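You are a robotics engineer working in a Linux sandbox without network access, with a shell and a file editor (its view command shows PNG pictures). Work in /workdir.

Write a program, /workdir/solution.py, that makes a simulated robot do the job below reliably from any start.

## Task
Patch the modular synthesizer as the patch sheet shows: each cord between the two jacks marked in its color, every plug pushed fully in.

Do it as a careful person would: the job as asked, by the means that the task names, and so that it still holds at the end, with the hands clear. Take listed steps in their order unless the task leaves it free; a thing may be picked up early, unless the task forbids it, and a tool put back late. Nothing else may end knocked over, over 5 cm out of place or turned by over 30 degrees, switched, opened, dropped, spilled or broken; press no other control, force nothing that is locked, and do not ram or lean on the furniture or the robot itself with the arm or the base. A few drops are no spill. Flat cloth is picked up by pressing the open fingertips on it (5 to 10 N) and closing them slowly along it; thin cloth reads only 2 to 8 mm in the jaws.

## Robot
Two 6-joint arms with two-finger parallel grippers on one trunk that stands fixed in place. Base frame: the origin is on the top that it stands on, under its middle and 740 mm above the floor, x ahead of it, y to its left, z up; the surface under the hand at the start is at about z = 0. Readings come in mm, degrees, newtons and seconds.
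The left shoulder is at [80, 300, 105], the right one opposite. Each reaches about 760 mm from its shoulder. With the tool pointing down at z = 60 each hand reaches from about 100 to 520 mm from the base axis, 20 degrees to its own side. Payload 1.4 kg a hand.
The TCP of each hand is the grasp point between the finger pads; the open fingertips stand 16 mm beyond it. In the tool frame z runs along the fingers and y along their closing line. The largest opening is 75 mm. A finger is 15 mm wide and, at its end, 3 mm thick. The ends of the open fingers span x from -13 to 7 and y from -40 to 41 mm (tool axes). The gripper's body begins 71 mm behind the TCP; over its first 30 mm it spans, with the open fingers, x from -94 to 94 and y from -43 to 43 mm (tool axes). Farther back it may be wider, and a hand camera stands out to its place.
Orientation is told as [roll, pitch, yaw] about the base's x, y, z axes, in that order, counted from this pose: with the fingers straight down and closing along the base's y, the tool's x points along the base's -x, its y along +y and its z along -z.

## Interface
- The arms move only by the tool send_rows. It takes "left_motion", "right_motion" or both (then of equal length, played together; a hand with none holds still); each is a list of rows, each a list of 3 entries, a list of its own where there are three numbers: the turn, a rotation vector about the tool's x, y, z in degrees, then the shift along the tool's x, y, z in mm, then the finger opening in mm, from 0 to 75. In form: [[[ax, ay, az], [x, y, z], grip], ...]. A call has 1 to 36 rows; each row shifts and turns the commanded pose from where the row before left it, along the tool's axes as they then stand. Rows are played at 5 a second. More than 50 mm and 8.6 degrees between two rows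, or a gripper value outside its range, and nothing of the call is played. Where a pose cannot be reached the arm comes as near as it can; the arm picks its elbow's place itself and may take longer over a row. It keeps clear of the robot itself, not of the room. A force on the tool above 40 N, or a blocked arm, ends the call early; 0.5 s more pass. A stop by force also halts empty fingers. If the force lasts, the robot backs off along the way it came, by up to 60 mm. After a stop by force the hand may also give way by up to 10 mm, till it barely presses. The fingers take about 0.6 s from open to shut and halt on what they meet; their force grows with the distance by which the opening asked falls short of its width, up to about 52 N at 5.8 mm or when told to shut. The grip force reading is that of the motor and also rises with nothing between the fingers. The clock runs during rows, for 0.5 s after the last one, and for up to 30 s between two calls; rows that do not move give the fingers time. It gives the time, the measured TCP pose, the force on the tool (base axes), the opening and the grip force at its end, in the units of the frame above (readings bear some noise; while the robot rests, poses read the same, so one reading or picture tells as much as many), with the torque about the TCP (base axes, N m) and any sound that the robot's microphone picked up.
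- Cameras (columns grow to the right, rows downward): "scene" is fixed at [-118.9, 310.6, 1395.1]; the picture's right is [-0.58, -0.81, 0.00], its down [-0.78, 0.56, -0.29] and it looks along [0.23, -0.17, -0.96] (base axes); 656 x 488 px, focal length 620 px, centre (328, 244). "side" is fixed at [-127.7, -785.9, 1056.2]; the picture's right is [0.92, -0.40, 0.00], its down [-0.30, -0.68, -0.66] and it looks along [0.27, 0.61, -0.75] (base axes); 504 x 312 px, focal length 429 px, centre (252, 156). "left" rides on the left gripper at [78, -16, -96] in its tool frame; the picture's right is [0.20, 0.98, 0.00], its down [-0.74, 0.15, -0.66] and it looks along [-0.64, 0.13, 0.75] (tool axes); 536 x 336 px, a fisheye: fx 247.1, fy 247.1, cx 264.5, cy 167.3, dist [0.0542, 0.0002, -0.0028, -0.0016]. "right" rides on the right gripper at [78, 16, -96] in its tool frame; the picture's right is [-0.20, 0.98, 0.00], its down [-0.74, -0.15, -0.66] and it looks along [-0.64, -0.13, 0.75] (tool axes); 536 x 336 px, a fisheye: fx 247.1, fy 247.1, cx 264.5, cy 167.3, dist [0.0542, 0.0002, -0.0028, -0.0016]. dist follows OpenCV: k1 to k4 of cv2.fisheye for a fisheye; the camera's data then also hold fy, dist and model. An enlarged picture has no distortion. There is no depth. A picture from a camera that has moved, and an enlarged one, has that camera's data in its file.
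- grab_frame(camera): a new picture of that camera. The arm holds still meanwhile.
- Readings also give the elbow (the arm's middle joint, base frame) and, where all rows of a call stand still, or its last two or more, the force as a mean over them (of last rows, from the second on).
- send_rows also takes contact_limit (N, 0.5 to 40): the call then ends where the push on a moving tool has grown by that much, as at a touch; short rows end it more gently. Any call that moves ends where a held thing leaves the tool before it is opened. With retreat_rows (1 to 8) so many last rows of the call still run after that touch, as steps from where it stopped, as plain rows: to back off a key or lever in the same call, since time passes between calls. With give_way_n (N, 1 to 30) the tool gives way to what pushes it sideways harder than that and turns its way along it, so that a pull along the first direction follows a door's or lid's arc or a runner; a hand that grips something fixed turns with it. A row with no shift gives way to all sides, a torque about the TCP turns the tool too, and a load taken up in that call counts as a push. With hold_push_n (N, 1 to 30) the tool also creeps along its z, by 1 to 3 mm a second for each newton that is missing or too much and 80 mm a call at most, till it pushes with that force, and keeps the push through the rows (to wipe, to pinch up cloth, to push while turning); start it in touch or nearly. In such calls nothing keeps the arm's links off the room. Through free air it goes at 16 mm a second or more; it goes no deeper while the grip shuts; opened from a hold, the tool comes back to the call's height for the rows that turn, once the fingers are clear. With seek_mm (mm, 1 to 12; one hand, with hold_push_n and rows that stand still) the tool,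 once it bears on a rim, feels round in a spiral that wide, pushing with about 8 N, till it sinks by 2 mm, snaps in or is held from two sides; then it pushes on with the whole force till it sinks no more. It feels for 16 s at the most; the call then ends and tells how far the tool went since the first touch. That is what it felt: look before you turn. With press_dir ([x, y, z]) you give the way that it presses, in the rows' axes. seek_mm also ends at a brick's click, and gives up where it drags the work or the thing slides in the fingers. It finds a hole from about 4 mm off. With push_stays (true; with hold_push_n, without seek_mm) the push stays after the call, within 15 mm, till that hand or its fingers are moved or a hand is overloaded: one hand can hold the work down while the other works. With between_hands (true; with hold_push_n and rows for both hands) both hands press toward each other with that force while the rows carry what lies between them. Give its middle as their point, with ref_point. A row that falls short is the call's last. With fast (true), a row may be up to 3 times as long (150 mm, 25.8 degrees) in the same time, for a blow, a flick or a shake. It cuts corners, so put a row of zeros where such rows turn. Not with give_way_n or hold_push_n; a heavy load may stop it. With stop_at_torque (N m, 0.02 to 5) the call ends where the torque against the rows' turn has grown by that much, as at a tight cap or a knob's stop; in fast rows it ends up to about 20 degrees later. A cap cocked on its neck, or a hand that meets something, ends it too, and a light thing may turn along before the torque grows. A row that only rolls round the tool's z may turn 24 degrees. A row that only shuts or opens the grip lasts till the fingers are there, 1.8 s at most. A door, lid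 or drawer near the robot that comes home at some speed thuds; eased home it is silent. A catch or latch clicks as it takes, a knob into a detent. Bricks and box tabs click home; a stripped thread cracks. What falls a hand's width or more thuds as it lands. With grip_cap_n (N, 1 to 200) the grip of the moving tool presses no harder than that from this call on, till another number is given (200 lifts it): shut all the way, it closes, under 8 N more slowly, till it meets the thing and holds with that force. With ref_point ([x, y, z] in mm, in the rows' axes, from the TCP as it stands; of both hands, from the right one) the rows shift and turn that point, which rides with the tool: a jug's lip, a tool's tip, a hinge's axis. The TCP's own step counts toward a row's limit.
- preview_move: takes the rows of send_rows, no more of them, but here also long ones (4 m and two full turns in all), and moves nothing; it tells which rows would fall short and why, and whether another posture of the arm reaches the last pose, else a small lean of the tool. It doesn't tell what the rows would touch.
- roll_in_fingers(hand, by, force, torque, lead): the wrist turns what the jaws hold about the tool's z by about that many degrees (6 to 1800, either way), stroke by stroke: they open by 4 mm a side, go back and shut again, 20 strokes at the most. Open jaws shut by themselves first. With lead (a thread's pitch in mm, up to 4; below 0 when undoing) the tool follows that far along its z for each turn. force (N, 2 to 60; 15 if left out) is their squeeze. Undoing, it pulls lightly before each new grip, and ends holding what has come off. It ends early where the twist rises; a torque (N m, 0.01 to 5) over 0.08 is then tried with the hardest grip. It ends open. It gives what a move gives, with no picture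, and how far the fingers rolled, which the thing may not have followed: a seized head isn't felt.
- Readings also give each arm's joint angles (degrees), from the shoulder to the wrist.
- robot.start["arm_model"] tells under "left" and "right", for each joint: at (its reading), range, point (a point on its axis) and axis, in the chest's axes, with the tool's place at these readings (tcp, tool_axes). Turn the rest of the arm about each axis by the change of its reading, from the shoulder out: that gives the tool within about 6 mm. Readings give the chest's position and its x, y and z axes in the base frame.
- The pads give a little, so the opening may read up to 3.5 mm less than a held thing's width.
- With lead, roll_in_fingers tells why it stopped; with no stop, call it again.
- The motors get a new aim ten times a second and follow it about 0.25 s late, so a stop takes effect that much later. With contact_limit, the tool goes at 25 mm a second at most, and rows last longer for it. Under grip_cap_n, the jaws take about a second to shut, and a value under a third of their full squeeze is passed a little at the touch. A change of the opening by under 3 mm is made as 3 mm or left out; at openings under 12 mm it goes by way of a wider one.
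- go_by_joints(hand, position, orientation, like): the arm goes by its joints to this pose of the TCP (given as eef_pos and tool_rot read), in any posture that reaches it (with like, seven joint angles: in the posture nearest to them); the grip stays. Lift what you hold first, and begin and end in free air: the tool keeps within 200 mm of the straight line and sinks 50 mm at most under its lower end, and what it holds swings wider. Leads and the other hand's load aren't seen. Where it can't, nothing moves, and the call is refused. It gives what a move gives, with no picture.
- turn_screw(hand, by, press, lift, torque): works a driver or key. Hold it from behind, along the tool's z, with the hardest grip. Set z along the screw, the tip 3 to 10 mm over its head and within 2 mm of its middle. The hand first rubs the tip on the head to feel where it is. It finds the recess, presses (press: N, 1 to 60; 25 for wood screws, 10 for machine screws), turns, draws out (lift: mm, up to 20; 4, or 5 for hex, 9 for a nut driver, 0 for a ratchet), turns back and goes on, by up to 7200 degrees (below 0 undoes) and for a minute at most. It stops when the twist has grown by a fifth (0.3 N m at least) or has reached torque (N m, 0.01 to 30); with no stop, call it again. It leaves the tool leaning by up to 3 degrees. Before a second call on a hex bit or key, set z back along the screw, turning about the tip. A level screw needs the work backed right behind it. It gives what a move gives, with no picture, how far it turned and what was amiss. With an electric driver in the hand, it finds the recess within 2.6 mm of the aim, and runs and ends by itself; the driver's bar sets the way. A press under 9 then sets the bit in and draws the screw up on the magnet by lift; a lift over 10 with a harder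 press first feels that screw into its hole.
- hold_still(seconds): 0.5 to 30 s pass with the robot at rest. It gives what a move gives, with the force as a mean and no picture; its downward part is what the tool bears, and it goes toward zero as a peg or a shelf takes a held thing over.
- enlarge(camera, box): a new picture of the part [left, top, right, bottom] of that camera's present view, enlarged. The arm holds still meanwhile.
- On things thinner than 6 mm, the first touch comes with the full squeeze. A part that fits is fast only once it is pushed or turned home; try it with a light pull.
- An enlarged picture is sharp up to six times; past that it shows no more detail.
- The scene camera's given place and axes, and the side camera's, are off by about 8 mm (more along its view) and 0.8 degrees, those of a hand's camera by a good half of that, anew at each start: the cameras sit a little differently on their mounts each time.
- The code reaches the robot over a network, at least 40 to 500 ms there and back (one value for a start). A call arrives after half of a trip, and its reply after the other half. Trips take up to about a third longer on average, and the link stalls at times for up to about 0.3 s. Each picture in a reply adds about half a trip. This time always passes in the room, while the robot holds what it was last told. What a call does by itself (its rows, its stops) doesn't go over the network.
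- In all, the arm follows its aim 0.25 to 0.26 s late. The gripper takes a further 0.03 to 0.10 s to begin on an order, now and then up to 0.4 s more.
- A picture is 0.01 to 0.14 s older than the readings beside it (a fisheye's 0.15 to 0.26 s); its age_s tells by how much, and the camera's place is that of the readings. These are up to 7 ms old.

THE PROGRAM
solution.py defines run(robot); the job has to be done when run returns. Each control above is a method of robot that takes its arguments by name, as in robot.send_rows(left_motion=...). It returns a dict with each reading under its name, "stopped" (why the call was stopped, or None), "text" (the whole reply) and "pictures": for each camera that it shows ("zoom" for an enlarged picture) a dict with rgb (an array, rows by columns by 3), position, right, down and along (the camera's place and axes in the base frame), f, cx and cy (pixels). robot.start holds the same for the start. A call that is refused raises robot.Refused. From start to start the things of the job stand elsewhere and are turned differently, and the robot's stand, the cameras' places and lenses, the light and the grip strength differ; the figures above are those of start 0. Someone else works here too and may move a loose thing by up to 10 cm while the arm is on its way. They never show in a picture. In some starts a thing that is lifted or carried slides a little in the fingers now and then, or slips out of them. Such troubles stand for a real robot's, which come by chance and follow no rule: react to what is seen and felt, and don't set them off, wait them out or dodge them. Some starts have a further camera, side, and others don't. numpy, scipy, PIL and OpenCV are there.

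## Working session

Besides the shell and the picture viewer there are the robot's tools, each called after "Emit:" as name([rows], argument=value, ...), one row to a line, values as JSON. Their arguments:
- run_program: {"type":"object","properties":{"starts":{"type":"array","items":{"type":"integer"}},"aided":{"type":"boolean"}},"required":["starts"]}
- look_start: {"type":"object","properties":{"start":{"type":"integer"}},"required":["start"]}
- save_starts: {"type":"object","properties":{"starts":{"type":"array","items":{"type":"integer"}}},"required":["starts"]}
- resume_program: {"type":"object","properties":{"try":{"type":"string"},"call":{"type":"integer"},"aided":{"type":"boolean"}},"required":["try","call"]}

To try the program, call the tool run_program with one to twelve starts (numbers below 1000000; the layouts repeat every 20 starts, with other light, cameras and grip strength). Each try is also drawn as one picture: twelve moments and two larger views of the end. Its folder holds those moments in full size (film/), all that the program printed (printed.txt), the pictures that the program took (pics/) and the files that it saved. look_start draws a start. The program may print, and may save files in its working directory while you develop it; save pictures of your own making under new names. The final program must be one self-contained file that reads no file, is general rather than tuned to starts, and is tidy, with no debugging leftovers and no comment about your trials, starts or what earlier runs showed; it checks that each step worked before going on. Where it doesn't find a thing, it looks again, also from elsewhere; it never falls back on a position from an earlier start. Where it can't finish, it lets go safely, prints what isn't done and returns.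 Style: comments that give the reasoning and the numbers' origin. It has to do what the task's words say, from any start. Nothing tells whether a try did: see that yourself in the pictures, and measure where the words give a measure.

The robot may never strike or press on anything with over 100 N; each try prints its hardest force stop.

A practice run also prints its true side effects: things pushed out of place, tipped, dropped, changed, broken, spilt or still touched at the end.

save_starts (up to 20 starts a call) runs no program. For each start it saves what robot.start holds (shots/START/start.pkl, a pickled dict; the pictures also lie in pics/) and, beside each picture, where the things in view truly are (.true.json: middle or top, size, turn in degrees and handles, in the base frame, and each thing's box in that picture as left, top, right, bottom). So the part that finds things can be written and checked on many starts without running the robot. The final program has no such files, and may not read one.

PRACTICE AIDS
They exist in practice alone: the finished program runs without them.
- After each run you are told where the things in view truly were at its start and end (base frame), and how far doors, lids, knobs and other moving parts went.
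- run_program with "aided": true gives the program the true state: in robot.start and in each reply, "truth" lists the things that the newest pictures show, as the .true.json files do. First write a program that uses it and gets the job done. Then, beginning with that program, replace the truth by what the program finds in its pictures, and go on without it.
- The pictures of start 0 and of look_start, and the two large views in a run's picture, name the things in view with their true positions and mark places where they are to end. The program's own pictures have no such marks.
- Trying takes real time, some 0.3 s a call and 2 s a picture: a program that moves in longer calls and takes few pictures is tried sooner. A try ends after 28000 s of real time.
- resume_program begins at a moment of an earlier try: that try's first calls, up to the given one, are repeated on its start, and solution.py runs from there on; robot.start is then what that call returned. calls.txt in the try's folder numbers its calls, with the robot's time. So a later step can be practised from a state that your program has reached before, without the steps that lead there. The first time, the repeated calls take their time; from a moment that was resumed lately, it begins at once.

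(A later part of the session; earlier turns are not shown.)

```bash
cd /workdir; sed -n 331,600p m/g_job.py; cat var.py; cat build.sh
```

```text
        return 'snap' in hand.command([hand.pushing(hand.q, tip, -force * UP) for force in forces])

    def grip_standing(self, hand, jack):
        """Close the open fingers deep on a plug that stands between them; returns how it is held."""
        plug, R = self.plan.standing[jack], hand.pose()[1]
        R = turn(np.degrees(np.cross(R[:, 1], -UP * R[2, 1]))) @ R
        hand.settle(plug.middle - R @ DEEP_PINCH, R, 1.0)
        hand.command(opening=0, rest=6, grip_cap_n=FULL_GRIP)
        if not 11 < hand.width < 14.5:
            if hand.width < 3:
                del self.plan.standing[jack]
                self.seated.discard(jack)
            raise Trouble(f'the {plug.colour} plug in {jack_name(jack)} was not gripped')
        return plug.seen_from(*hand.pose())

    def push_home(self, hand, jack):
        """Grip the plug anew, so that nothing strains it sideways, push it home and check it."""
        tip = self.grip_standing(hand, jack).at(0)
        snapped = self.push(hand, tip, 6, 12, 17, 21, 24, 27) or self.push(hand, tip, 27, 30, 33)
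        if snapped:
            self.push(hand, tip, 22)
        hand.command(np.linspace(hand.aim_q, hand.q, 4)[1:])
        self.let_go(hand, 35)
        hand.take_bearings(self.panel)
        proud = self.standing_proud(hand, jack)
        if not (snapped if proud is None else proud < (2.5 if snapped else 1.2)):
            raise Trouble(f'the plug is not home in {jack_name(jack)}')
        self.seated.add(jack)

    def pull_out(self, hand, jack):
        """Take a plug out of the jack it stands in, held as if it had been swung upright."""
        choice = self.plan.insertion(hand, HELD_UPRIGHT, jack, 28)
        if choice is None:
            raise Trouble(f'{jack_name(jack)} is out of reach')
        R = choice.poses[0][1]
        p, ahead = self.plan.standing[jack].middle - R @ DEEP_PINCH, unit(R[:, 0] * [1, 1, 0])
        # Coming down in front of the plug, the fingers brush its cord back and don't pinch it.
        self.travel(hand, p + 14 * ahead + 35 * UP, R, opening=28)
        hand.take_bearings(self.panel)
        self.standing_proud(hand, jack)
        hand.line((p + 14 * ahead + 8 * UP, R), step=12)
        self.held = self.grip_standing(hand, jack)
        p, R = hand.pose()
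        depth = PANEL_TOP - self.plan.standing.pop(jack).at(0)[2]
        self.seated.discard(jack)
        for force in (0, 8, 16, 24):
            hand.line((p + (depth + 10) * UP, R), step=7, free=False,
                      push=(self.held.at(0), force * UP))
            if hand.pose()[0][2] > p[2] + depth:
                return
        self.plan.standing[jack], self.held = self.plug_in(jack, self.held.colour, depth), None
        raise Trouble(f'the plug did not come out of {jack_name(jack)}')

    def let_go(self, hand, up):
        hand.command(opening=26, rest=4, grip_cap_n=FULL_GRIP)
        self.held = None
        p, R = hand.pose()
        hand.follow(self.straight(hand, hand.q, self.lifted(hand, p, R, p[2] + up)), free=False)

    def lay_down(self, hand, spot):
        choice = self.plan.laying(hand, self.held, spot)
        if choice is None:
            raise Trouble('no place to lay the plug')
        p, R = choice.poses[0]
        self.travel(hand, p + 20 * UP, R)
        hand.settle(p + 10 * UP, R, 2)
        hand.line((p, R), step=5, free=False)
        self.let_go(hand, 30)

    # ---- deciding

    def destination(self, hand, colour, own, other_end):
        """(cost, jack): a plug's own jack if the hand and the cord reach it, else one to rest in.

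        A plug that rests loosely in a spare jack drags nothing, and either hand can take it on.
        """
        taken = sum(self.patch.values(), [])
        ways = []
        for jack in set(range(len(JACKS))) - set(self.plan.standing):
            stretch = shortfall(SLACK, cord_needed(other_end, self.hole(jack)))
            if jack == own:
                ways.append((3 * stretch, jack))
            elif jack not in self.patch[colour]:
                ways.append((50 + 3 * stretch + 8 * (jack in taken)
                             + 0.05 * norm(JACKS[jack] - JACKS[own]), jack))
        best = np.inf, None
        for cost, jack in sorted(ways):
            if cost < best[0]:
                cost += cost_of(self.plan.insertion(hand, HELD_UPRIGHT, jack))
                best = min(best, (cost, jack), key=lambda way: way[0])
        return best

    def carry_to(self, hand, jack, other_end, measured):
        """Take the held plug to a jack; it is swung upright first unless it is known to be."""
        colour = self.held.colour
        for _ in range(5):
            if not measured:
                self.swing_upright(hand, other_end)
            measured = False
            if angle_in_fingers(self.held) >= UPRIGHT - 11:
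                try:
                    self.enter(hand, jack)
                except Missed:
                    continue
                if jack in self.patch[colour]:
                    self.push_home(hand, jack)
                return
        raise Trouble(f'the {colour} plug would not go into {jack_name(jack)}')

    def bring(self, plug, own, other_end):
        """Lay a plug that is turned the wrong way, or too far off, where it can be taken on."""
        grasps = [(choice.cost + 20 * backward, hand, backward) for hand in self.hands
                  for backward in (False, True)
                  for choice in [self.plan.grasp(hand, plug, backward)] if choice]
        best = np.inf, None, None, None
        for cost, spot in self.plan.spots(plug, [other_end.at(PLUG_END)])[:200]:
            if not grasps or cost + min(g[0] for g in grasps) >= best[0]:
                break
            ways = []
            for effort, hand, backward in grasps:
                held = Plug(plug.colour, PINCH, heading(180 * backward, 0 if backward else 8))
                ways.append((effort + cost_of(self.plan.laying(hand, held, spot)), hand, backward))
            effort, hand, backward = min(ways, key=lambda way: way[0])
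            if cost + effort < best[0]:
                cost += effort + min(cost_of(self.plan.grasp(h, spot)) for h in self.hands)
                best = min(best, (cost, spot, hand, backward), key=lambda way: way[0])
        _, spot, hand, backward = best
        if spot is not None:
            self.pick(hand, plug, backward)
            self.last_seen[plug.colour] = spot.middle
            self.lay_down(hand, spot)
        return spot is not None

    def own_jacks(self, colour, ends):
        """For each end of a cord its jack. Ends that passed each other would twist it to a loop."""
        jacks = sorted(self.patch[colour], key=lambda jack: JACKS[jack, 1])
        for k, jack in enumerate(jacks):
            for n, end in enumerate(ends):
                if self.plan.standing.get(jack) is end:
                    return jacks if k == n else jacks[::-1]
        first, second = (self.panel.local(end.middle)[1] for end in ends)
        return jacks if first < second else jacks[::-1]

    def advance(self, colour):
        """Do the next thing that this cord needs."""
        standing = self.jacks_holding(colour)
        for jack in set(standing) & set(self.open_jacks(colour)):
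            hand = min(self.hands, key=lambda h: cost_of(self.plan.insertion(h, HELD_UPRIGHT, jack)))
            self.pull_out(hand, jack)
            return self.carry_to(hand, jack, self.hole(jack), True)
        if len(self.plan.lying(colour)) + len(standing) < 2:
            self.search(colour)
        loose = sorted(self.plan.lying(colour), key=lambda plug: self.panel.distance(plug.middle))
        ends = loose + [self.plan.standing[jack] for jack in standing]
        if len(ends) < 2:
            raise Trouble(f'a {colour} plug was not found')
        ways = []
        for k, (plug, own) in enumerate(zip(ends, self.own_jacks(colour, ends))):
            other = ends[1 - k]
            source = None if k < len(loose) else standing[k - len(loose)]
            if source is not None and (loose or source == own):
                continue
            for hand in self.hands:
                if source is None:
                    cost = cost_of(self.plan.grasp(hand, plug)) + 60 * k
                    if cost < np.inf:
                        cost += cost_of(self.plan.swing(hand, HELD_LEVEL, other.at(PLUG_END)))
                else:  # the end that is ahead goes on first
                    cost = cost_of(self.plan.insertion(hand, HELD_UPRIGHT, source, 28)) \
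                        - 0.1 * cord_needed(other, self.hole(own))
                if cost < np.inf:
                    more, jack = self.destination(hand, colour, own, other)
                    ways.append((cost + more, hand, plug, source, jack, other))
        cost, hand, plug, source, jack, other = min(ways, key=lambda way: way[0],
                                                    default=[np.inf] * 6)
        if cost == np.inf:
            if any(self.bring(plug, None, ends[1 - k]) for k, plug in enumerate(loose)):
                return
            raise Trouble(f'the {colour} plug cannot be reached')
        self.last_seen[colour] = (other if len(loose) == 2 else plug).middle
        if source is None:
            self.pick(hand, plug)
        else:
            self.pull_out(hand, source)
        self.carry_to(hand, jack, other.at(PLUG_END), source is not None)

    def recover(self):
        """After trouble: lay down what is still held, and get the fingers open and clear."""
        for hand in self.hands:
            if self.held is not None and hand.opening == 0 and hand.width > 5:
                ends = [self.hole(jack) for jack in self.jacks_holding(self.held.colour)] \
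                    + [self.last_seen.get(self.held.colour, hand.p)]
                for _, spot in self.plan.spots(self.held, ends[:1]):
                    if self.plan.laying(hand, self.held, spot):
                        self.lay_down(hand, spot)
                        break
            if hand.opening == 0:
                self.let_go(hand, 25)
        self.held = None

    def next_colour(self):
        """A cord that is half done; else the one nearest, so that none is drawn over another.

        A cord that keeps failing waits until the others are done; None if nothing is left.
        """
        def rank(colour):
            nearness = [self.panel.distance(plug.middle) for plug in self.plan.lying(colour)]
            return (self.failures[colour] // 3, -len(self.jacks_holding(colour)),
                    min(nearness, default=999))
        left = [c for c in self.patch if self.open_jacks(c) and self.failures[c] < 4]
        return min(left, key=rank, default=None)

    def prepare(self):
        for hand in self.hands:
            hand.swing(hand.q + [0, 0, -12, -8, 0, 0], PARKED)
        self.panel = self.find_panel()
        self.plan = Planner(self.panel, self.hands, self.panel.world(SHEET_DOTS + [350, 0, -61]))
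        for hand in self.hands:
            self.calibrate(hand)
        for hand in self.hands:
            self.park(hand)
        reading = next(filter(None, (read_sheet(v, self.panel) for v in self.sheet_views())), None)
        if reading is None:
            raise Trouble('the patch sheet could not be read')
        self.patch, self.plan.sheet = reading

    def work(self):
        self.prepare()
        for _ in range(45):
            self.survey()
            colour = self.next_colour()
            if colour is None:
                break
            try:
                self.advance(colour)
                self.failures[colour], self.empty_places = 0, []
            except Trouble as trouble:
                print(f'Trying again: {trouble}.')
                self.failures[colour] += 1
                self.recover()


def run(robot):
    Job(robot).work()
def VARIANT(s):
    seed=int(s.robot.start['pictures']['scene']['rgb'].sum())%1000
    TP={}
    def truth(hand,tag):
        r=s.robot.grab_frame(camera=hand.side); p,R=hand.pose(); pl=s.panel.local(p+R@PINCH)
        c=[t for t in r.get('truth',[]) if t['name']==s.held.colour+' patch plug']
        out=''
        if c:
            loc=[(np.array(t['centre'])-TP['o'])@TP['R'] for t in c]; k=int(np.argmin([norm(l-pl) for l in loc])); l=loc[k]; dip=90-c[k].get('tilt',0)
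            w=unit(R[:,0]*[1,1,0])@s.panel.R; w=w*np.cos(np.radians(dip))-UP*np.sin(np.radians(dip))
            mid=(s.panel.world(l-14*w)-p)@R; tip=l+36*w
            out='dip%.0f tip%.0f,%.0f mid%.0f,%.0f'%(dip,tip[0]-BACK_WALL,tip[2],mid[0],mid[2]); J['tr']=dict(l=l,t=c[k],p=s.panel.local(p),R=s.panel.R.T@R)
        log('   %s pin%.0f,%.0f l%.0f'%(tag,pl[0]-BACK_WALL,pl[2],-np.degrees(np.arcsin(R[2,0]))),out,'w%.1f'%hand.width)
    def swing(hand,other,grip,rises,depth,ff,split):
        choice=s.plan.swing(hand,s.held,other)
        (p,R),*arc,clear=choice.poses
        p=p-(depth-21)*UP; arc=[(P+(r-r0-depth+21)*UP,Q) for (P,Q),r,r0 in zip(arc,rises,(4,4,1))]
        toward=unit(R[:,0]*[1,1,0])
        s.travel(hand,p-12*toward,R)
        log('   y%.0f q'%s.panel.local(p)[1],hand.q.round().astype(int),'err',hand.pose()[0]-p+12*toward)
        if split: truth(hand,'down')
        hand.command(rest=1,grip_cap_n=grip)
        hand.line((p-3*toward,R))
        truth(hand,'start')
        force=ff*grip
        if split:
            for a in arc: hand.line(a,step=5,free=False,push=(PINCH,force*toward)); truth(hand,'arc')
        else: hand.line(*arc,step=5,free=False,push=(PINCH,force*toward))
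        p,R=arc[-1]
        for _ in range(3):
            short=(p-hand.pose()[0])@toward
            if short<2: break
            force+=0.25*short
            hand.line((p,R),step=4,free=False,push=(PINCH,force*toward))
        if not split: truth(hand,'end')
        hand.line((clear[0],R),free=False); hand.command(rest=4,grip_cap_n=FULL_GRIP)
        s.held=Plug(s.held.colour,s.held.middle+[-4,0,3],HELD_UPRIGHT.way)
        views=[]
        for P,lean in((clear[0]+16*UP,23),(clear[0]+16*UP,5),(s.panel.world([40,s.panel.local(clear[0])[1],65]),23)):
            Q=tool_axes(azimuth_of(R[:,0]),-lean)
            try:
                if P[2]>120: hand.swing(s.lifted(hand,clear[0],R,150))
                hand.swing(s.lifted(hand,P,Q,0))
            except Unreachable: continue
            views.append(s.look_at_held(hand))
        truth(hand,'after')
        N[0]+=1; keep('meas',views=views,guess=s.held,tr=J.get('tr'))
        s.measure_held(hand,views,(67,45,15))
    def work():
        global LIGHT_GRIP
        s.prepare(); s.survey()
        T=[t for l in J['truth'] for t in l]
        a,b=(np.mean(np.unique([t['centre'] for t in T if t['name']==c+' patch plug'],axis=0),0) for c in('yellow','red'))
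        yy=unit(a-b); yaw=azimuth_of(yy)-90; TP['R']=turn(yaw*UP); TP['o']=a-245*yy+4*heading(yaw)+45*UP; log('true panel',TP['o'],yaw)
        V=[(g,r,d,f) for g in(6,4,3) for r,d,f in(((4,4,1),21,.5),((1,-1,-4),23,.33),((2,2,0),27,.33))]
        for n in range(12):
            c=['blue','orange','green','red','yellow','purple'][n%6]
            if n: s.survey()
            ways=[(cost_of(s.plan.grasp(h,p)),h,p) for h in s.hands for p in s.plan.lying(c)]
            if not ways: continue
            cost,h,p=min(ways,key=lambda w:w[0])
            if cost==np.inf: continue
            g,r,d,f=V[(seed+n*4)%9]; LIGHT_GRIP=g; log('TRY',c,g,r,d,f)
            try:
                s.pick(h,p); swing(h,p.middle,g,r,d,f,n%2==seed%2)
                s.travel(h,*(lambda q:(q[0]+25*UP,q[1]))(s.plan.grasp(h,p).poses[0])) if 0 else None
                s.lay_down(h,Plug(c,p.middle*[1,1,0]+16*UP,unit(p.way*[1,1,0])))
            except Trouble as t:
                log('!!',t)
                try: s.recover()
                except Trouble as t: log('!!',t); s.let_go(h,20)
    s.work=work
#!/bin/sh
cd /workdir
if [ "$1" = final ]; then cat m/*.py > solution.py; else cat m/*.py dbg.py var.py > solution.py; fi
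python3 -c "compile(open('solution.py').read(),'s','exec')"
```

```bash
cd /workdir; sed -n 1,32p m/f_plan.py; cat dbg.py; cat ed.py lib.py lg.sh ev.py
```

```text
# --------------------------------------------------------------------------------- the planning

PINCH = np.array([-3.0, 0, 9])  # where in the tool the pads hold a barrel that lies on the mat
DEEP_PINCH = np.array([-3.0, 0, 6])  # and where they can hold one that stands in a jack
UPRIGHT = 67.0  # the angle from the tool's x to a plug that has been swung upright
SWING_LEAN = 90 - UPRIGHT  # so the tool leans this much while it holds a plug vertical
PARKED = np.array([-105.0, 10, 80, 75, 90, 0])  # outward, out of the fixed camera's way
SLACK = 280.0  # of a cord's 370 mm, what is left to span when it has risen over the case
HELD_LEVEL, HELD_UPRIGHT = (Plug('', PINCH, heading(0, angle)) for angle in (22, UPRIGHT))
FINGER_SHAPE = [  # z in the tool, the two edges' x, thickness
    (16, -6, 5, 3), (4, -17, 7, 5), (-10, -30, 9, 7), (-28, -50, 10, 13), (-46, -94, 10, 19)]


def tool_axes(azimuth, lean, roll=0.0):
    """The tool with its x (camera side) toward the azimuth, the fingers leaning that way."""
    x, z = heading(azimuth, lean), heading(azimuth, lean - 90)
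    return turn(roll * heading(azimuth)) @ np.stack([x, np.cross(z, x), z], 1)


def angle_in_fingers(held):
    return np.degrees(np.arctan2(held.way[2], held.way[0]))


def gripper_points(hand, opening):
    """Points all over the gripper in the tool's frame: 8 on the fingertips first, 8 on the camera last."""
    levels = np.concatenate([np.linspace(a, b, 3)[:2] for a, b in zip(FINGER_SHAPE, FINGER_SHAPE[1:])]
                            + [FINGER_SHAPE[-1:]])
    fingers = [[x, side * (opening / 2 + thick), z] for z, back, front, thick in levels
               for x in np.linspace(back, front, 4 if z > -10 else 7) for side in (-1, 1)]
    body = list(itertools.product(np.linspace(-96, 10, 7), (-43, 0, 43), (-65, -100)))
    camera = hand.mount_p + [13, 0, -15] + 12 * np.array(list(itertools.product((-1, 1), repeat=3)))
    return np.vstack([fingers, body, camera])

# ---------------- development only
import pickle,time,os,functools,traceback
np.set_printoptions(precision=1,suppress=True,linewidth=200)
LOGF=open('log.txt','w'); J={}; T0=time.time()
def log(*a):
    j=J.get('job'); t=max(h.reply['time'] for h in j.hands) if j else 0
    print('%4.0f'%t,*a,file=LOGF,flush=True)
def fp(p,loc=True):
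    pan=J['job'].panel; m=pan.local(p.middle) if loc else p.middle; w=p.way@pan.R if loc else p.way
    if not loc: return '%s %.0f,%.0f a%.0f s%.2f'%(m.round().astype(int)[::2],m[1],wrapped(azimuth_of(w)),angle_in_fingers(p),p.score)
    return '%s%s az%.0f r%.0f'%(p.colour[0],m.round().astype(int),azimuth_of(w)%360,np.degrees(np.arcsin(w[2])))
N=[0]
def save(tag,im):
    N[0]+=1; cv2.imwrite('d%03d_%s.jpg'%(N[0],tag),im[...,::-1],[1,85]); return N[0]
def draw(v,ps):
    im=v.rgb.copy()
    for p in ps:
        for u in v.pixel(outline_points(v,p.middle[None],p.way[None])[0])[0]: cv2.circle(im,tuple(int(x*16) for x in np.clip(u,-99,999)),24 if len(ps)==1 else 10,(255,0,255),-1,cv2.LINE_AA,4)
    return im
def wrap(cls,name,pre=None,post=None):
    f=getattr(cls,name) if cls else globals()[name]
    def g(*a,**k):
        if pre: pre(*a,**k)
        r=f(*a,**k)
        if post: post(r,*a,**k)
        return r
    setattr(cls,name,g) if cls else globals().__setitem__(name,g)
def az(h): return '%.0f'%(azimuth_of(h.pose()[1][:,0]@J['job'].panel.R)%360)
def hs(h): return '%s p%s f%s w%.1f'%(h.side[0],J['job'].panel.local(h.pose()[0]),h.force,h.width)
def keep(tag,**k):
    def plain(o):
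        if isinstance(o,View): return dict(cls='View',**{a:(cv2.imencode('.jpg',b[...,::-1],[1,97])[1] if a=='rgb' else b) for a,b in o.__dict__.items() if a!='maps'})
        if isinstance(o,Plug): return dict(cls='Plug',**o.__dict__)
        if isinstance(o,Panel): return dict(cls='Panel',o=o.o,R=o.R)
        if isinstance(o,dict): return {a:plain(b) for a,b in o.items()}
        if isinstance(o,(list,tuple)): return [plain(b) for b in o]
        return o
    pickle.dump(plain(k),open('k%03d_%s.pkl'%(N[0],tag),'wb'))
class Spy:
    def __init__(s,r): s.r=r; s.truth={}
    def __getattr__(s,n):
        f=getattr(s.r,n)
        if n not in('send_rows','enlarge','go_by_joints','preview_move'): return f
        def g(**k):
            r=f(**k); J[n]=J.get(n,0)+1
            if n=='send_rows' and (r['stopped'] or 'short' in r['text']): log('TEXT',[l for l in r['text'].split('\n') if 'short' in l or 'stop' in l])
            if r.get('truth'): J.setdefault('truth',[]).append(r['truth']); J['truth']=J['truth'][-4:]
            return r
        return g
_init=Job.__init__
def _i(s,robot): _init(s,Spy(robot)); J['job']=s
Job.__init__=_i
wrap(Job,'calibrate',post=lambda r,s,h:h.side=='right' and log('cal',[len(h.sightings) for h in s.hands],s.panel.o))
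def _sv(r,s):
    n=save('survey',np.vstack([np.hstack([draw(v,s.plan.loose) for v in s.plan.views[k:k+2]]) for k in(0,2)]))
    keep('survey',views=s.plan.views,panel=s.panel,truth=J.get('truth'),standing=s.plan.standing,loose=s.plan.loose)
    c=s.next_colour(); log('SURVEY',n,'%d/%d'%(len(s.plan.loose),12-len(s.plan.standing)),*[fp(p) for p in s.plan.loose if p.colour==c],'real %.0f'%(time.time()-T0))
wrap(Job,'survey',post=_sv)
def _fit(r,views,guess,side,spread,widths,tries=600,**k):
    if tries>200 and norm(guess.middle)>60:
        n=save('fit',np.hstack([draw(v,[r]) for v in views])); keep('fit',views=views,guess=guess,fit=r)
        log('     fit',n,fp(r),'s%.2f'%r.score,[int(is_seen(v,r)) for v in views])
wrap(None,'fit_plug',post=_fit)
_mh=Job.measure_held
def measure_held(s,h,views,angles):
    g=s.held
    try: _mh(s,h,views,angles)
    finally:
        r=s.held; n=save('fit',np.hstack([draw(v,[r]) for v in views])); keep('held',views=views,guess=g,fit=r)
        log('     held',n,fp(r,False),'w%.1f'%h.width)
Job.measure_held=measure_held
wrap(Job,'pick',pre=lambda s,h,p,b=False:log(' pick',h.side[0],'back' if b else ''),post=lambda r,s,h,p,b=False:log(' picked',hs(h)))
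wrap(Job,'pull_out',pre=lambda s,h,j:log(' take',h.side[0],j),post=lambda r,s,h,j:log('   took',fp(s.held,False),'az',az(h),'w%.1f'%h.width))
def _ln(r,h,*poses,**k):
    if k.get('push') and abs(k['push'][1][2])<1e-6:
        p,R=poses[-1]; t=unit(k['push'][1]); log('  arc f%.1f short%.1f dz%.1f y%.0f w%.1f'%(norm(k['push'][1]),(p-h.pose()[0])@t,(h.pose()[0]-p)[2],J['job'].panel.local(p)[1],h.width))
wrap(Hand,'line',post=_ln)
wrap(Job,'enter',pre=lambda s,h,j:log(' enter',j),post=lambda r,s,h,j:log('   in az',az(h)))
_push=Job.push
def push(h,tip,*f):
    r=_push(h,tip,*f); p,R=h.pose(); log('   pushed',f[-1],'%.1f'%(PANEL_TOP-(p+R@tip)[2]),'snap' if r else '',h.force.round()); return r
Job.push=staticmethod(push)
wrap(Job,'lay_down',pre=lambda s,h,p:log(' lay',h.side,fp(p)))
wrap(Job,'push_home',post=lambda r,s,h,j:log('   SEATED',j))
wrap(None,'drawn_back',post=lambda r,v,p:(log('   back',r,save('back',draw(v,[p]))),keep('back',views=[v],fit=p,r=r)))
def _ga(r,s,views,c):
    if views is not s.plan.views: log('  search',save('search',draw(views[-1],r)),*map(fp,r)); keep('search',views=views[-1:],panel=s.panel,truth=J.get('truth'),colour=c)
wrap(Job,'gather',post=_ga)
Missed.__init__=lambda s,m:(Exception.__init__(s,m),log('   missed:',m))[0]
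wrap(Hand,'command',post=lambda r,s,*a,**k:r and 'snap' not in r and log('   heard',r,hs(s)))
wrap(Hand,'take_bearings',post=lambda r,s,p:r or log('   no bearings'))
wrap(Hand,'settle',post=lambda r,s,p,R,w=0.7:w<=1 and log('   settle',s.pose()[0]-p))
wrap(Job,'recover',pre=lambda s:log('   scene',save('trouble',s.scene_at(s.panel.world([60,0,0]),230).rgb)))
_print=print
def print(*a,**k):
    if 'file' in k: _print(*a,**k)
    else: log('!!',*a)
def run(robot):
    try: s=Job(robot); VARIANT(s); s.work()
    except Exception: log('CRASH',traceback.format_exc().replace('\n',' // ')[-500:])
    s=J['job']; save('end',s.scene_at(s.panel.world([60,0,0]),200).rgb); log('END seated',len(s.seated),'previews',J.get('preview_move'),'real %.0f'%(time.time()-T0))
def _f(f): return '/workdir/m/'+f+'.py' if '.' not in f else f
def sub(f,a,b):
    s=open(_f(f)).read()
    if s.count(a)!=1: print('EDIT FAILED',f,s.count(a),a[:70]); return
    open(_f(f),'w').write(s.replace(a,b))
def between(f,a,z,b):
    s=open(_f(f)).read(); i=s.find(a); j=s.find(z,i+1) if z else len(s)
    if s.count(a)!=1 or j<0: print('EDIT FAILED',f,s.count(a),j,a[:70]); open('/workdir/failed.txt','a').write(b); return
    open(_f(f),'w').write(s[:i]+b+s[j:])
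import glob,pickle,json,sys,time
for f in sorted(glob.glob('/workdir/m/*.py')): exec(compile(open(f).read(),f,'exec'))
np.set_printoptions(precision=1,suppress=True,linewidth=160)
def revive(o):
    if isinstance(o,dict) and 'cls' in o:
        x=object.__new__(globals()[o['cls']]); x.__dict__.update(o)
        if o['cls']=='View':
            x.maps={}
            if x.rgb.ndim<3: x.rgb=cv2.imdecode(x.rgb,1)[...,::-1].copy()
        return x
    if isinstance(o,dict): return {k:revive(v) for k,v in o.items()}
    if isinstance(o,(list,tuple)): return [revive(i) for i in o]
    return o
def load(f): return revive(pickle.load(open(f,'rb')))
def start(n): return pickle.load(open(f'/workdir/shots/{n}/start.pkl','rb'))
def sheetof(ims,cols,w,out='/workdir/v/a.png'):
    ims=[cv2.resize(i,(w,int(i.shape[0]*w/i.shape[1])),interpolation=cv2.INTER_AREA) for i in ims]; h=max(i.shape[0] for i in ims)
    ims=[np.pad(i if i.ndim==3 else np.dstack([i]*3),((0,h-i.shape[0]),(0,0),(0,0))) for i in ims]; ims+=[ims[0]*0]*(-len(ims)%cols)
    cv2.imwrite(out,np.vstack([np.hstack(ims[k:k+cols]) for k in range(0,len(ims),cols)])[...,::-1].astype(np.uint8))
def dots(im,uv,c=(255,0,255),r=1):
    for u in np.reshape(uv,(-1,2)): cv2.circle(im,tuple(int(round(x*16)) for x in u),int(r*16),c,-1,cv2.LINE_AA,4)
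    return im
def pic(f):
    j=json.load(open(f.replace('.png','.json'))); j['rgb']=cv2.imread(f)[...,::-1].copy(); return j
def run_tiles(run):
    "panel and the surveys' tiles of a run"
    fs=sorted(glob.glob('/workdir/runs/%s/pics/*.png'%run),key=lambda f:int(f.split('/')[-1].split('_')[0]))
    sc=View(pic([f for f in fs if 'scene' in f][1])); z=[]
    for f in fs:
        if 'zoom' in f and json.load(open(f.replace('.png','.json')))['position'][2]>900: z.append(f)
    pan=Panel([View(pic(f)) for f in z[:2]],*rough_panel(sc))
    z=z[3:]; return pan,[[f for f in z[k:k+4]] for k in range(0,len(z)-3,4)]
#!/bin/sh
# compact log: lg.sh RUN FROM TO [extra grep -v pattern]
awk -v a=${2:-0} -v b=${3:-99999} '$1>=a && $1<=b' /workdir/runs/$1/log.txt | grep -v "settle\|picked\|TEXT\|pushed 22\|^ *[0-9]*  *fit\|${4:-zzzz}" | sed -e 's/  */ /g; s/\[ /[/g; s/ real [0-9]*//; s/Trying again: //; s/ \[1, 1\]//; s/ \[1\]//; s/ w1[23]\.[0-9]//; s/pushed /p/; s/\. /  /g; s/\.\]/]/g; s/^ //; s/; the commanded.*//; s/the [a-z]* arm stopped (stopped//; s/ \[[-0-9 ]*\]$//; s/ (the readings.*//' | awk '{t=$1; $1=""; if($2=="SURVEY") printf "\n%s%s",t,$0; else printf " |%s",$0} END{print ""}'
# offline check of the lying-plug detector against truth:  ev.py RUNGLOB [step] [show]
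from lib import *
import os
def truths(d):
    T={}
    for tl in d['truth'] or []:
        for t in tl:
            if t['name'].endswith('plug'): T[(t['name'].split()[0],tuple(t['centre']))]=t
    return [(c,np.array(p),t) for (c,p),t in T.items()]
def cases(pattern,step=1):
    for run in sorted(glob.glob('/workdir/runs/'+pattern)):
        fs=sorted(glob.glob(run+'/k*_survey.pkl'))
        if not fs: continue
        d=load(fs[0]); T=truths(d)
        if not T: continue
        A=[];B=[]
        for p in d['loose']:
            c=[q for k,q,t in T if k==p.colour and norm((q-p.at(36))[:2])<35]
            if c: A.append(min(c,key=lambda q:norm(q-p.at(36)))); B.append(p.at(36))
        A,B=np.array(A)[:,:2],np.array(B)[:,:2]; off=np.median(B-A,0); ok=norm(B-A-off)<12
        a,b=(A[ok]@[1,1j]),(B[ok]@[1,1j]); k=np.vdot(a-a.mean(),b-b.mean()); k/=abs(k)
        last=None
        for f in fs[::step]:
            d=load(f); T=[]
            for c,q,t in truths(d):
                z=(q[0]+1j*q[1]-a.mean())*k+b.mean(); T.append((c,np.array([z.real,z.imag,q[2]]),t))
            key=sorted((c,tuple((q/6).round())) for c,q,t in T)
            if key!=last: yield f,d,T
            last=key
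if __name__=='__main__':
    miss=[];fp=[];n=0;t0=time.time();ns=0;errs=[];good=[];seen=set()
    for f,d,T in cases(sys.argv[1],int(sys.argv[2]) if len(sys.argv)>2 else 1):
        job=object.__new__(Job); job.panel=d['panel']; job.plan=Planner(d['panel'],[],None); job.plan.standing=d['standing']; job.empty_places=[]; ns+=1
        for c in COLOURS:
            if c=='purple': continue
            tr=[(q,t) for k,q,t in T if k==c and not(t.get('tilt',0)<20 and 55<q[2]<95)]
            key=(f.split('/')[-2],c,str(sorted(tuple((q/8).round()) for q,t in tr)))
            if key in seen: continue
            seen.add(key)
            found=job.gather(d['views'],c)
            def crop(q,ps,txt):
                v=max(d['views'],key=lambda v:-norm(v.pixel(q)-v.size/2)); im=v.rgb.copy()
                for p in ps: dots(im,v.pixel(p.at([0,30,72])),r=1)
                u=v.pixel(q).astype(int); im=np.pad(im,((200,200),(200,200),(0,0)))[u[1]+140:u[1]+260,u[0]+140:u[0]+260]
                im=cv2.resize(im,(200,200),interpolation=cv2.INTER_CUBIC); cv2.putText(im,txt,(2,12),0,.4,(0,255,255),1); return im
            tag=f.split('start')[1][:-11]+c[0]
            for q,t in tr:
                n+=1; m=[p for p in found if norm((p.at(36)-q)[:2])<13]
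                if not m: miss.append(crop(q,found,'M %s z%d t%d'%(tag,q[2],t.get('tilt',0))))
                else: good.append(m[0].score); errs.append(norm(m[0].at(36)-q))
            for p in found:
                if not any(norm((p.at(36)-q)[:2])<13 for q,t in tr): fp.append(crop(p.at(36),[p],'F %s %.2f'%(tag,p.score)))
    print(ns,'surveys',n,'plugs; missed',len(miss),'false',len(fp),'score pct',np.percentile(good,[0,5,25,50]).round(2).tolist(),'err',np.percentile(errs,[50,90,100]),'%.0fs'%(time.time()-t0))
    if miss+fp: sheetof((miss[:21]+fp[:14]),7,190)
```

View /workdir/start0/pics/000_scene.png

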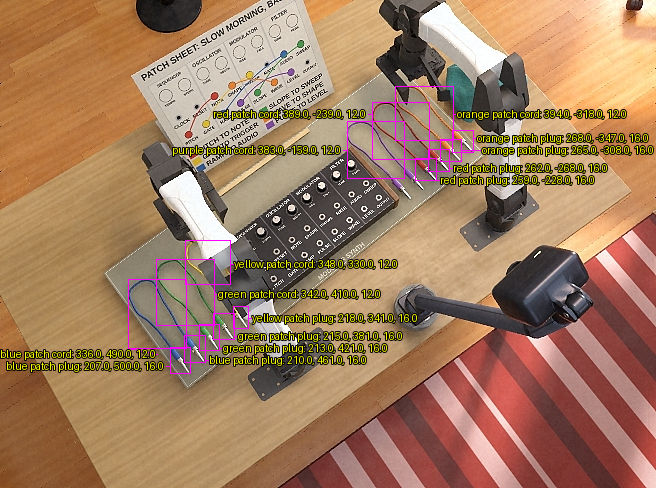

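```bash
cd /workdir; ls -d runs/020* runs/021*; sh lg.sh 020_start155 | cut -c1-620
```

```text
runs/020_start0
runs/020_start11
runs/020_start155
runs/020_start22
runs/020_start3
runs/020_start45
runs/020_start66
runs/020_start88
runs/021_start11
runs/021_start155
runs/021_start22
runs/021_start45
runs/021_start66
 | grip 6 | cal [6, 6] [248.7 227.3 61 ]
117 SURVEY 1 12/12 y[9 265 -45] az180 r-6 y[9 225 -45] az180 r-6 | pick l | held 4 [-4 10] 1,1 a28 s0.26 | arc f3.0 short-6.9 dz0.8 y105 | held 5 [-9 16] 1,1 a78 s0.20 | enter 12 | back -1.25 6 | p14 19.2 | back 10.0 7 | in az 180 | p27 32.8 snap | back -0.5 8 | SEATED 12
216 SURVEY 9 10/11 | search 10 | search 11 | search 12 | search 13 | search 14 y[251 -88 -45] az343 r-21 | pick l back | !! the yellow plug is not where it was seen. | scene 16
283 SURVEY 17 10/11 | search 18 | search 19 | search 20 | search 21 | search 22 y[251 -90 -45] az342 r-22 | pick l back | !! the yellow plug is not where it was seen. | scene 24
376 SURVEY 25 11/11 y[147 156 -45] az262 r-0 | pick l back | !! the yellow plug is not where it was seen. | scene 27
415 SURVEY 28 10/11 p[9 -226 -45] az182 r-4 p[9 -265 -45] az181 r-3 | pick l | !! the purple plug cannot be taken where it lies. | scene 30
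459 SURVEY 31 10/11 p[9 -226 -45] az182 r1 p[9 -265 -45] az178 r-4 | pick l | held 34 [-5 12] 1,0 a1 s0.22 | arc f3.0 short-5.7 dz0.4 y-168 | held 35 [-9 15] 0,1 a77 s0.19 | enter 3 | back -3.5 36 | missed: the plug has slid in the fingers | held 37 [-8 17] 0,1 a77 s0.19 | enter 3 | back 0.5 38 | p14 19.8 | back 11.25 39 | in az 200 | p27 24.6 | p33 35.5 snap | back -0.25 40 | SEATED 3
599 SURVEY 41 10/10 p[131 -213 -45] az79 r-8 | pick l | !! the purple plug is not where it was seen. | scene 44
636 SURVEY 45 10/10 p[131 -213 -45] az80 r-8 | pick l | !! the purple plug is not where it was seen. | scene 48
673 SURVEY 49 10/10 p[131 -213 -45] az83 r-5 | pick l | held 52 [-3 9] 0,0 a26 s0.00 | !! the purple plug is not in the fingers as it should be. | scene 53 | lay left p[10 260 -45] az180 r0
737 SURVEY 54 10/10 g[9 305 -45] az179 r-3 g[9 345 -45] az181 r-3 | pick l | held 57 [-5 10] 0,0 a29 s0.19 | arc f3.0 short-4.6 dz-1.3 y168 | held 58 [-8 13] 0,1 a78 s0.18 | enter 9 | back -1.0 59 | p14 18.2 | back 12.25 60 | in az 161
834 SURVEY 61 9/9 g[115 245 -45] az123 r-7 | pick l | held 64 [-6 12] 1,-0 a-13 s0.16 | arc f3.0 short-13.1 dz-1.2 y-63 | held 65 [-10 15] 1,0 a67 s0.00 | !! the green plug is not in the fingers as it should be. | scene 66 | lay left g[205 90 -45] az260 r0
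926 SURVEY 67 9/9 g[164 135 -45] az249 r-10 | pick l | !! out of reach. | scene 69
958 SURVEY 70 9/9 g[164 135 -45] az250 r-11 | pick l | !! out of reach. | scene 72
989 SURVEY 73 9/9 r[9 -345 -45] az183 r-6 r[9 -305 -45] az184 r-7 | pick l | held 76 [-6 14] 2,0 a20 s0.24 | held 77 [-5 12] 1,1 a22 s0.23 | arc f3.0 short-8.9 dz-3.8 y-168 | held 78 [-8 14] 1,-11 a89 s0.22 | enter 13 | back 3.5 79 | missed: the plug has slid in the fingers | held 80 [-10 13] 1,-6 a85 s0.20 | enter 13 | back -0.25 81 | p14 12.8 | back 21.25 82 | in az 180
1116 SURVEY 83 8/8 r[109 -250 -45] az233 r-5 | pick l | held 86 [-2 11] 1,-0 a-3 s0.24 | arc f3.0 short-2.0 dz1.3 y-168 | held 87 [-5 13] 0,1 a70 s0.24 | enter 10 | back -1.25 88 | p14 17.0 | back 12.5 89 | in az 210 | p27 24.4 | p33 26.6 | back 9.0 90 | !! the plug is not home in back jack 3. | scene 91
1238 SURVEY 92 7/7 | take l 10 | back 9.25 93 | arc f0.0 short0.0 dz-3.5 y63 | took [-1 5] 1,0 a67 s0.00 az 210 | enter 10 | back 1.25 94 | p14 19.6 | back 11.75 95 | in az 209 | p27 32.6 snap | back -0.5 96 | SEATED 10
1337 SURVEY 97 6/7 | take l 13 | back None 98 | arc f0.0 short0.0 dz-2.3 y-66 | took [-3 6] -0,-0 a67 s0.00 az 181 | enter 0 | back 1.0 99 | p14 10.0 | p14 9.6 | p14 10.2 | missed: the plug did not enter front jack 1 | held 100 [-5 7] -0,1 a63 s0.23 | enter 0 | back 1.0 101 | p14 17.5 | back 13.0 102 | in az 140 | p27 24.5 | p33 34.9 snap | back 0.0 103 | SEATED 0
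1525 SURVEY 104 7/7 b[9 385 -45] az180 r-1 b[9 424 -45] az174 r0 | pick l | held 107 [-6 11] 1,1 a28 s0.23 | arc f3.0 short-14.7 dz-5.8 y168 | held 108 [-14 13] 0,173 a95 s0.15 | enter 8 | back 1.0 109 | p14 19.9 | back 12.25 110 | in az 180
1623 SURVEY 111 6/6 b[116 97 7] az318 r5 | pick l | !! the blue plug is not where it was seen. | scene 113
1652 SURVEY 114 6/6 b[86 123 7] az92 r-3 | pick l | !! the blue plug is not where it was seen. | scene 116
1687 SURVEY 117 5/6 b[169 216 -45] az85 r0 | pick l | held 120 [-3 7] 0,0 a30 s0.27 | arc f3.0 short3.6 dz4.7 y105 | arc f4.1 short-2.4 dz-0.6 y105 | held 121 [-8 14] 0,2 a70 s0.18 | enter 2 | back -1.0 122 | p14 17.9 | back 11.5 123 | in az 111 | p27 29.1 | p33 35.4 snap | back -0.75 124 | SEATED 2
1803 SURVEY 125 5/5 | take l 8 | back 12.75 126 | arc f0.0 short0.0 dz-6.7 y155 | took [-5 7] 1,0 a67 s0.00 az 161 | enter 14 | heard pop l p[30.5 145 134.9] f[-0.2 0.1 -1 ] | back 1.25 127 | p14 18.8 | back 3.0 128 | in az 180 | p27 36.6 | p33 43.1 | back 3.5 129 | !! the plug is not home in back jack 7. | scene 130
1893 SURVEY 131 5/5 | take l 14 | back 4.0 132 | arc f0.0 short0.0 dz-5.1 y-110 | took [-2 7] -0,-1 a67 s0.00 az 179 | enter 14 | back 0.75 133 | p14 19.5 | back 4.5 134 | in az 179 | p27 39.4 snap | back 0.5 135 | SEATED 14
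1982 SURVEY 136 5/5 o[9 -425 -45] az182 r1 o[9 -385 -45] az179 r-1 | pick r | held 139 [-5 11] -0,-0 a29 s0.21 | arc f3.0 short-2.9 dz1.1 y-170 | held 140 [-8 15] -0,0 a73 s0.22 | enter 7 | back -3.0 141 | missed: the plug has slid in the fingers | held 142 [-6 17] -1,-0 a73 s0.21 | enter 7 | back 3.75 143 | missed: the plug has slid in the fingers | held 144 [-10 16] -2,-0 a72 s0.22 | enter 7 | back -0.75 145 | p14 6.9 | p14 23.1 | back 11.25 146 | in az 190
2132 SURVEY 147 4/4 o[86 -291 -45] az276 r-13 | pick r | held 150 [-3 3] -0,-0 a18 s0.24 | !! in row 11 (right hand): the held thing left the tool | scene 151
2202 SURVEY 152 4/4 o[195 -162 -45] az253 r-3 | pick l | held 155 [-3 9] 1,0 a29 s0.26 | arc f3.0 short-1.9 dz2.9 y-42 | held 156 [-8 14] -0,1 a62 s0.20 | enter 5 | back 0.25 157 | p14 19.2 | back 11.0 158 | in az 180 | p27 34.4 snap | back -0.25 159 | SEATED 5
2320 SURVEY 160 3/3 | take l 7 | back 12.25 161 | arc f0.0 short0.0 dz-2.5 y-154 | took [-4 7] 0,-1 a67 s0.00 az 179 | enter 11 | back 1.0 162 | p14 19.3 | back 11.5 163 | in az 199 | p27 26.6 | p33 37.8 snap | back -1.25 164 | SEATED 11
2394 SURVEY 165 3/3 y[147 153 -45] az101 r-10 | pick l | !! out of reach. | scene 167
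2428 SURVEY 168 3/3 g[160 134 -45] az265 r-8 | pick l | held 171 [-11 15] 0,1 a14 s0.24 | held 172 [-10 13] 1,0 a13 s0.24 | arc f3.0 short-14.8 dz-4.1 y126 | held 173 [-18 14] 0,39 a89 s0.16 w11.8 | enter 4 | back 0.25 174 | p14 19.4 | back 11.25 175 | in az 180 | p27 28.3 | p33 35.9 snap | back -0.75 176 | SEATED 4
2552 SURVEY 177 2/2 | take l 9 | back 13.0 178 | arc f0.0 short0.0 dz-1.4 y113 | took [-4 6] -0,-1 a68 s0.00 az 150 | enter 15 | back -0.5 179 | p14 18.0 | back 11.75 180 | in az 180 | p27 33.8 snap | back -0.75 181 | SEATED 15
2627 SURVEY 182 2/2 p[15 276 -45] az76 r-2 | pick l back | held 185 [-5 8] 1,-180 a-179 s0.21 | lay left p[205 0 -45] az260 r0
2690 SURVEY 186 2/2 p[215 -4 -45] az237 r-6 | pick l | !! in row 4 (left hand): the held thing left the tool | scene 189
2740 SURVEY 190 2/2 p[209 -29 -45] az227 r-4 | pick l | held 193 [0 10] 1,1 a15 s0.26 | arc f3.0 short-0.9 dz1.1 y-105 | held 194 [-5 14] -0,1 a63 s0.21 | enter 6 | back -0.25 195 | p14 17.3 | back 13.0 196 | in az 180 | p27 31.0 | !! in row 3 (left hand): the force on the tool passed its limit at 40 N | scene 197
2847 SURVEY 198 1/1 | take l 6 | back 0.0 199 | heard pop l p[-4.5 -110.7 60.2] f[-0.7 0.7 -2.2] | arc f0.0 short0.0 dz-3.3 y-110 | took [-3 5] -0,-1 a67 s0.00 az 180 | enter 6 | back 0.25 200 | p14 18.1 | back 13.0 201 | in az 179 | p27 31.6 snap | back -0.5 202 | SEATED 6
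2916 SURVEY 203 1/1 | END seated 11 previews 96
```

```bash
cd /workdir; cat sv.py; grep -h "fit " runs/020_start155/log.txt | sed -n '1,30p' | cut -c1-100; python3 sv.py 020_start155 3 440 26 27 42 43 44 112 113 115 116
```

```text
# sv.py RUN cols width n1 n2 ... : montage of debug pictures; n:k = k-th tile of a survey / k-th half of a two-view fit
import sys,glob,cv2,numpy as np
run,cols,w=sys.argv[1],int(sys.argv[2]),int(sys.argv[3]); ims=[]
for a in sys.argv[4:]:
    if '/' in a: run,a=a.split('/')
    n,*k=a.split(':'); f=glob.glob('/workdir/runs/%s/d%03d_*.jpg'%(run,int(n)))[0]; im=cv2.imread(f)
    if 'survey' in f and k: k=int(k[0]); h,ww=im.shape[0]//2,im.shape[1]//2; im=im[k//2*h:k//2*h+h,k%2*ww:k%2*ww+ww]
    elif 'fit' in f and im.shape[1]>1.5*im.shape[0]: k=int(k[0]) if k else 1; ww=im.shape[1]//2; im=im[:,k*ww:k*ww+ww]
    im=cv2.resize(im,(w,im.shape[0]*w//im.shape[1]),interpolation=cv2.INTER_AREA); cv2.putText(im,a,(3,14),0,.5,(0,255,255),1); ims.append(im)
ims+=[ims[0][:1]*0]*(-len(ims)%cols); rows=[]
for k in range(0,len(ims),cols):
    h=max(i.shape[0] for i in ims[k:k+cols]); rows.append(np.hstack([np.pad(i,((0,h-i.shape[0]),(0,0),(0,0))) for i in ims[k:k+cols]]))
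cv2.imwrite('/workdir/v/a.png',np.vstack(rows))
 134      fit 2 y[  8 225 -43] az176 r-4 s0.36 [1, 1]
 136      fit 3 y[  8 225 -43] az180 r-6 s0.35 [1]
 271      fit 15 y[255 -94 -41] az332 r-43 s0.07 [0, 0]
 364      fit 23 y[253 -95 -40] az332 r-39 s0.07 [0, 0]
 399      fit 26 y[147 154 -41] az262 r-25 s0.29 [0, 0]
 447      fit 29 p[  11 -223  -50] az178 r-2 s0.34 [1, 1]
 481      fit 32 p[  10 -223  -47] az179 r-1 s0.30 [1, 1]
 484      fit 33 p[   9 -224  -47] az179 r-3 s0.31 [1]
 620      fit 42 p[ 130 -214  -43] az72 r-9 s0.19 [1, 1]
 623      fit 43 p[ 132 -214  -45] az69 r-6 s0.12 [0]
 657      fit 46 p[ 131 -214  -41] az72 r-11 s0.19 [1, 1]
 660      fit 47 p[ 132 -214  -43] az69 r-8 s0.12 [0]
 694      fit 50 p[ 130 -213  -42] az72 r0 s0.18 [1, 1]
 699      fit 51 p[ 130 -212  -42] az70 r-1 s0.17 [1]
 761      fit 55 g[  9 305 -45] az181 r-6 s0.31 [1, 1]
 764      fit 56 g[  9 307 -45] az180 r-6 s0.30 [1]
 859      fit 62 g[115 246 -40] az120 r-8 s0.35 [1, 1]
 862      fit 63 g[116 246 -42] az121 r-8 s0.29 [1]
 948      fit 68 g[163 132 -47] az252 r-3 s0.34 [1, 1]
 979      fit 71 g[163 133 -48] az252 r-3 s0.37 [1, 1]
1016      fit 74 r[   5 -305  -46] az177 r-4 s0.35 [1, 1]
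1019      fit 75 r[   7 -305  -46] az179 r-3 s0.33 [1]
1144      fit 84 r[ 111 -246  -46] az236 r-13 s0.40 [1, 1]
1148      fit 85 r[ 111 -248  -46] az236 r-13 s0.34 [1]
1546      fit 105 b[  9 385 -44] az182 r-4 s0.35 [1, 1]
1549      fit 106 b[  9 387 -45] az183 r-5 s0.32 [1]
1642      fit 112 b[105  94  25] az303 r5 s0.16 [0, 0]
1676      fit 115 b[ 89 136   2] az102 r51 s0.27 [0, 0]
1712      fit 118 b[169 215 -45] az85 r-5 s0.31 [0, 1]
1716      fit 119 b[169 215 -45] az85 r-4 s0.32 [1]
```

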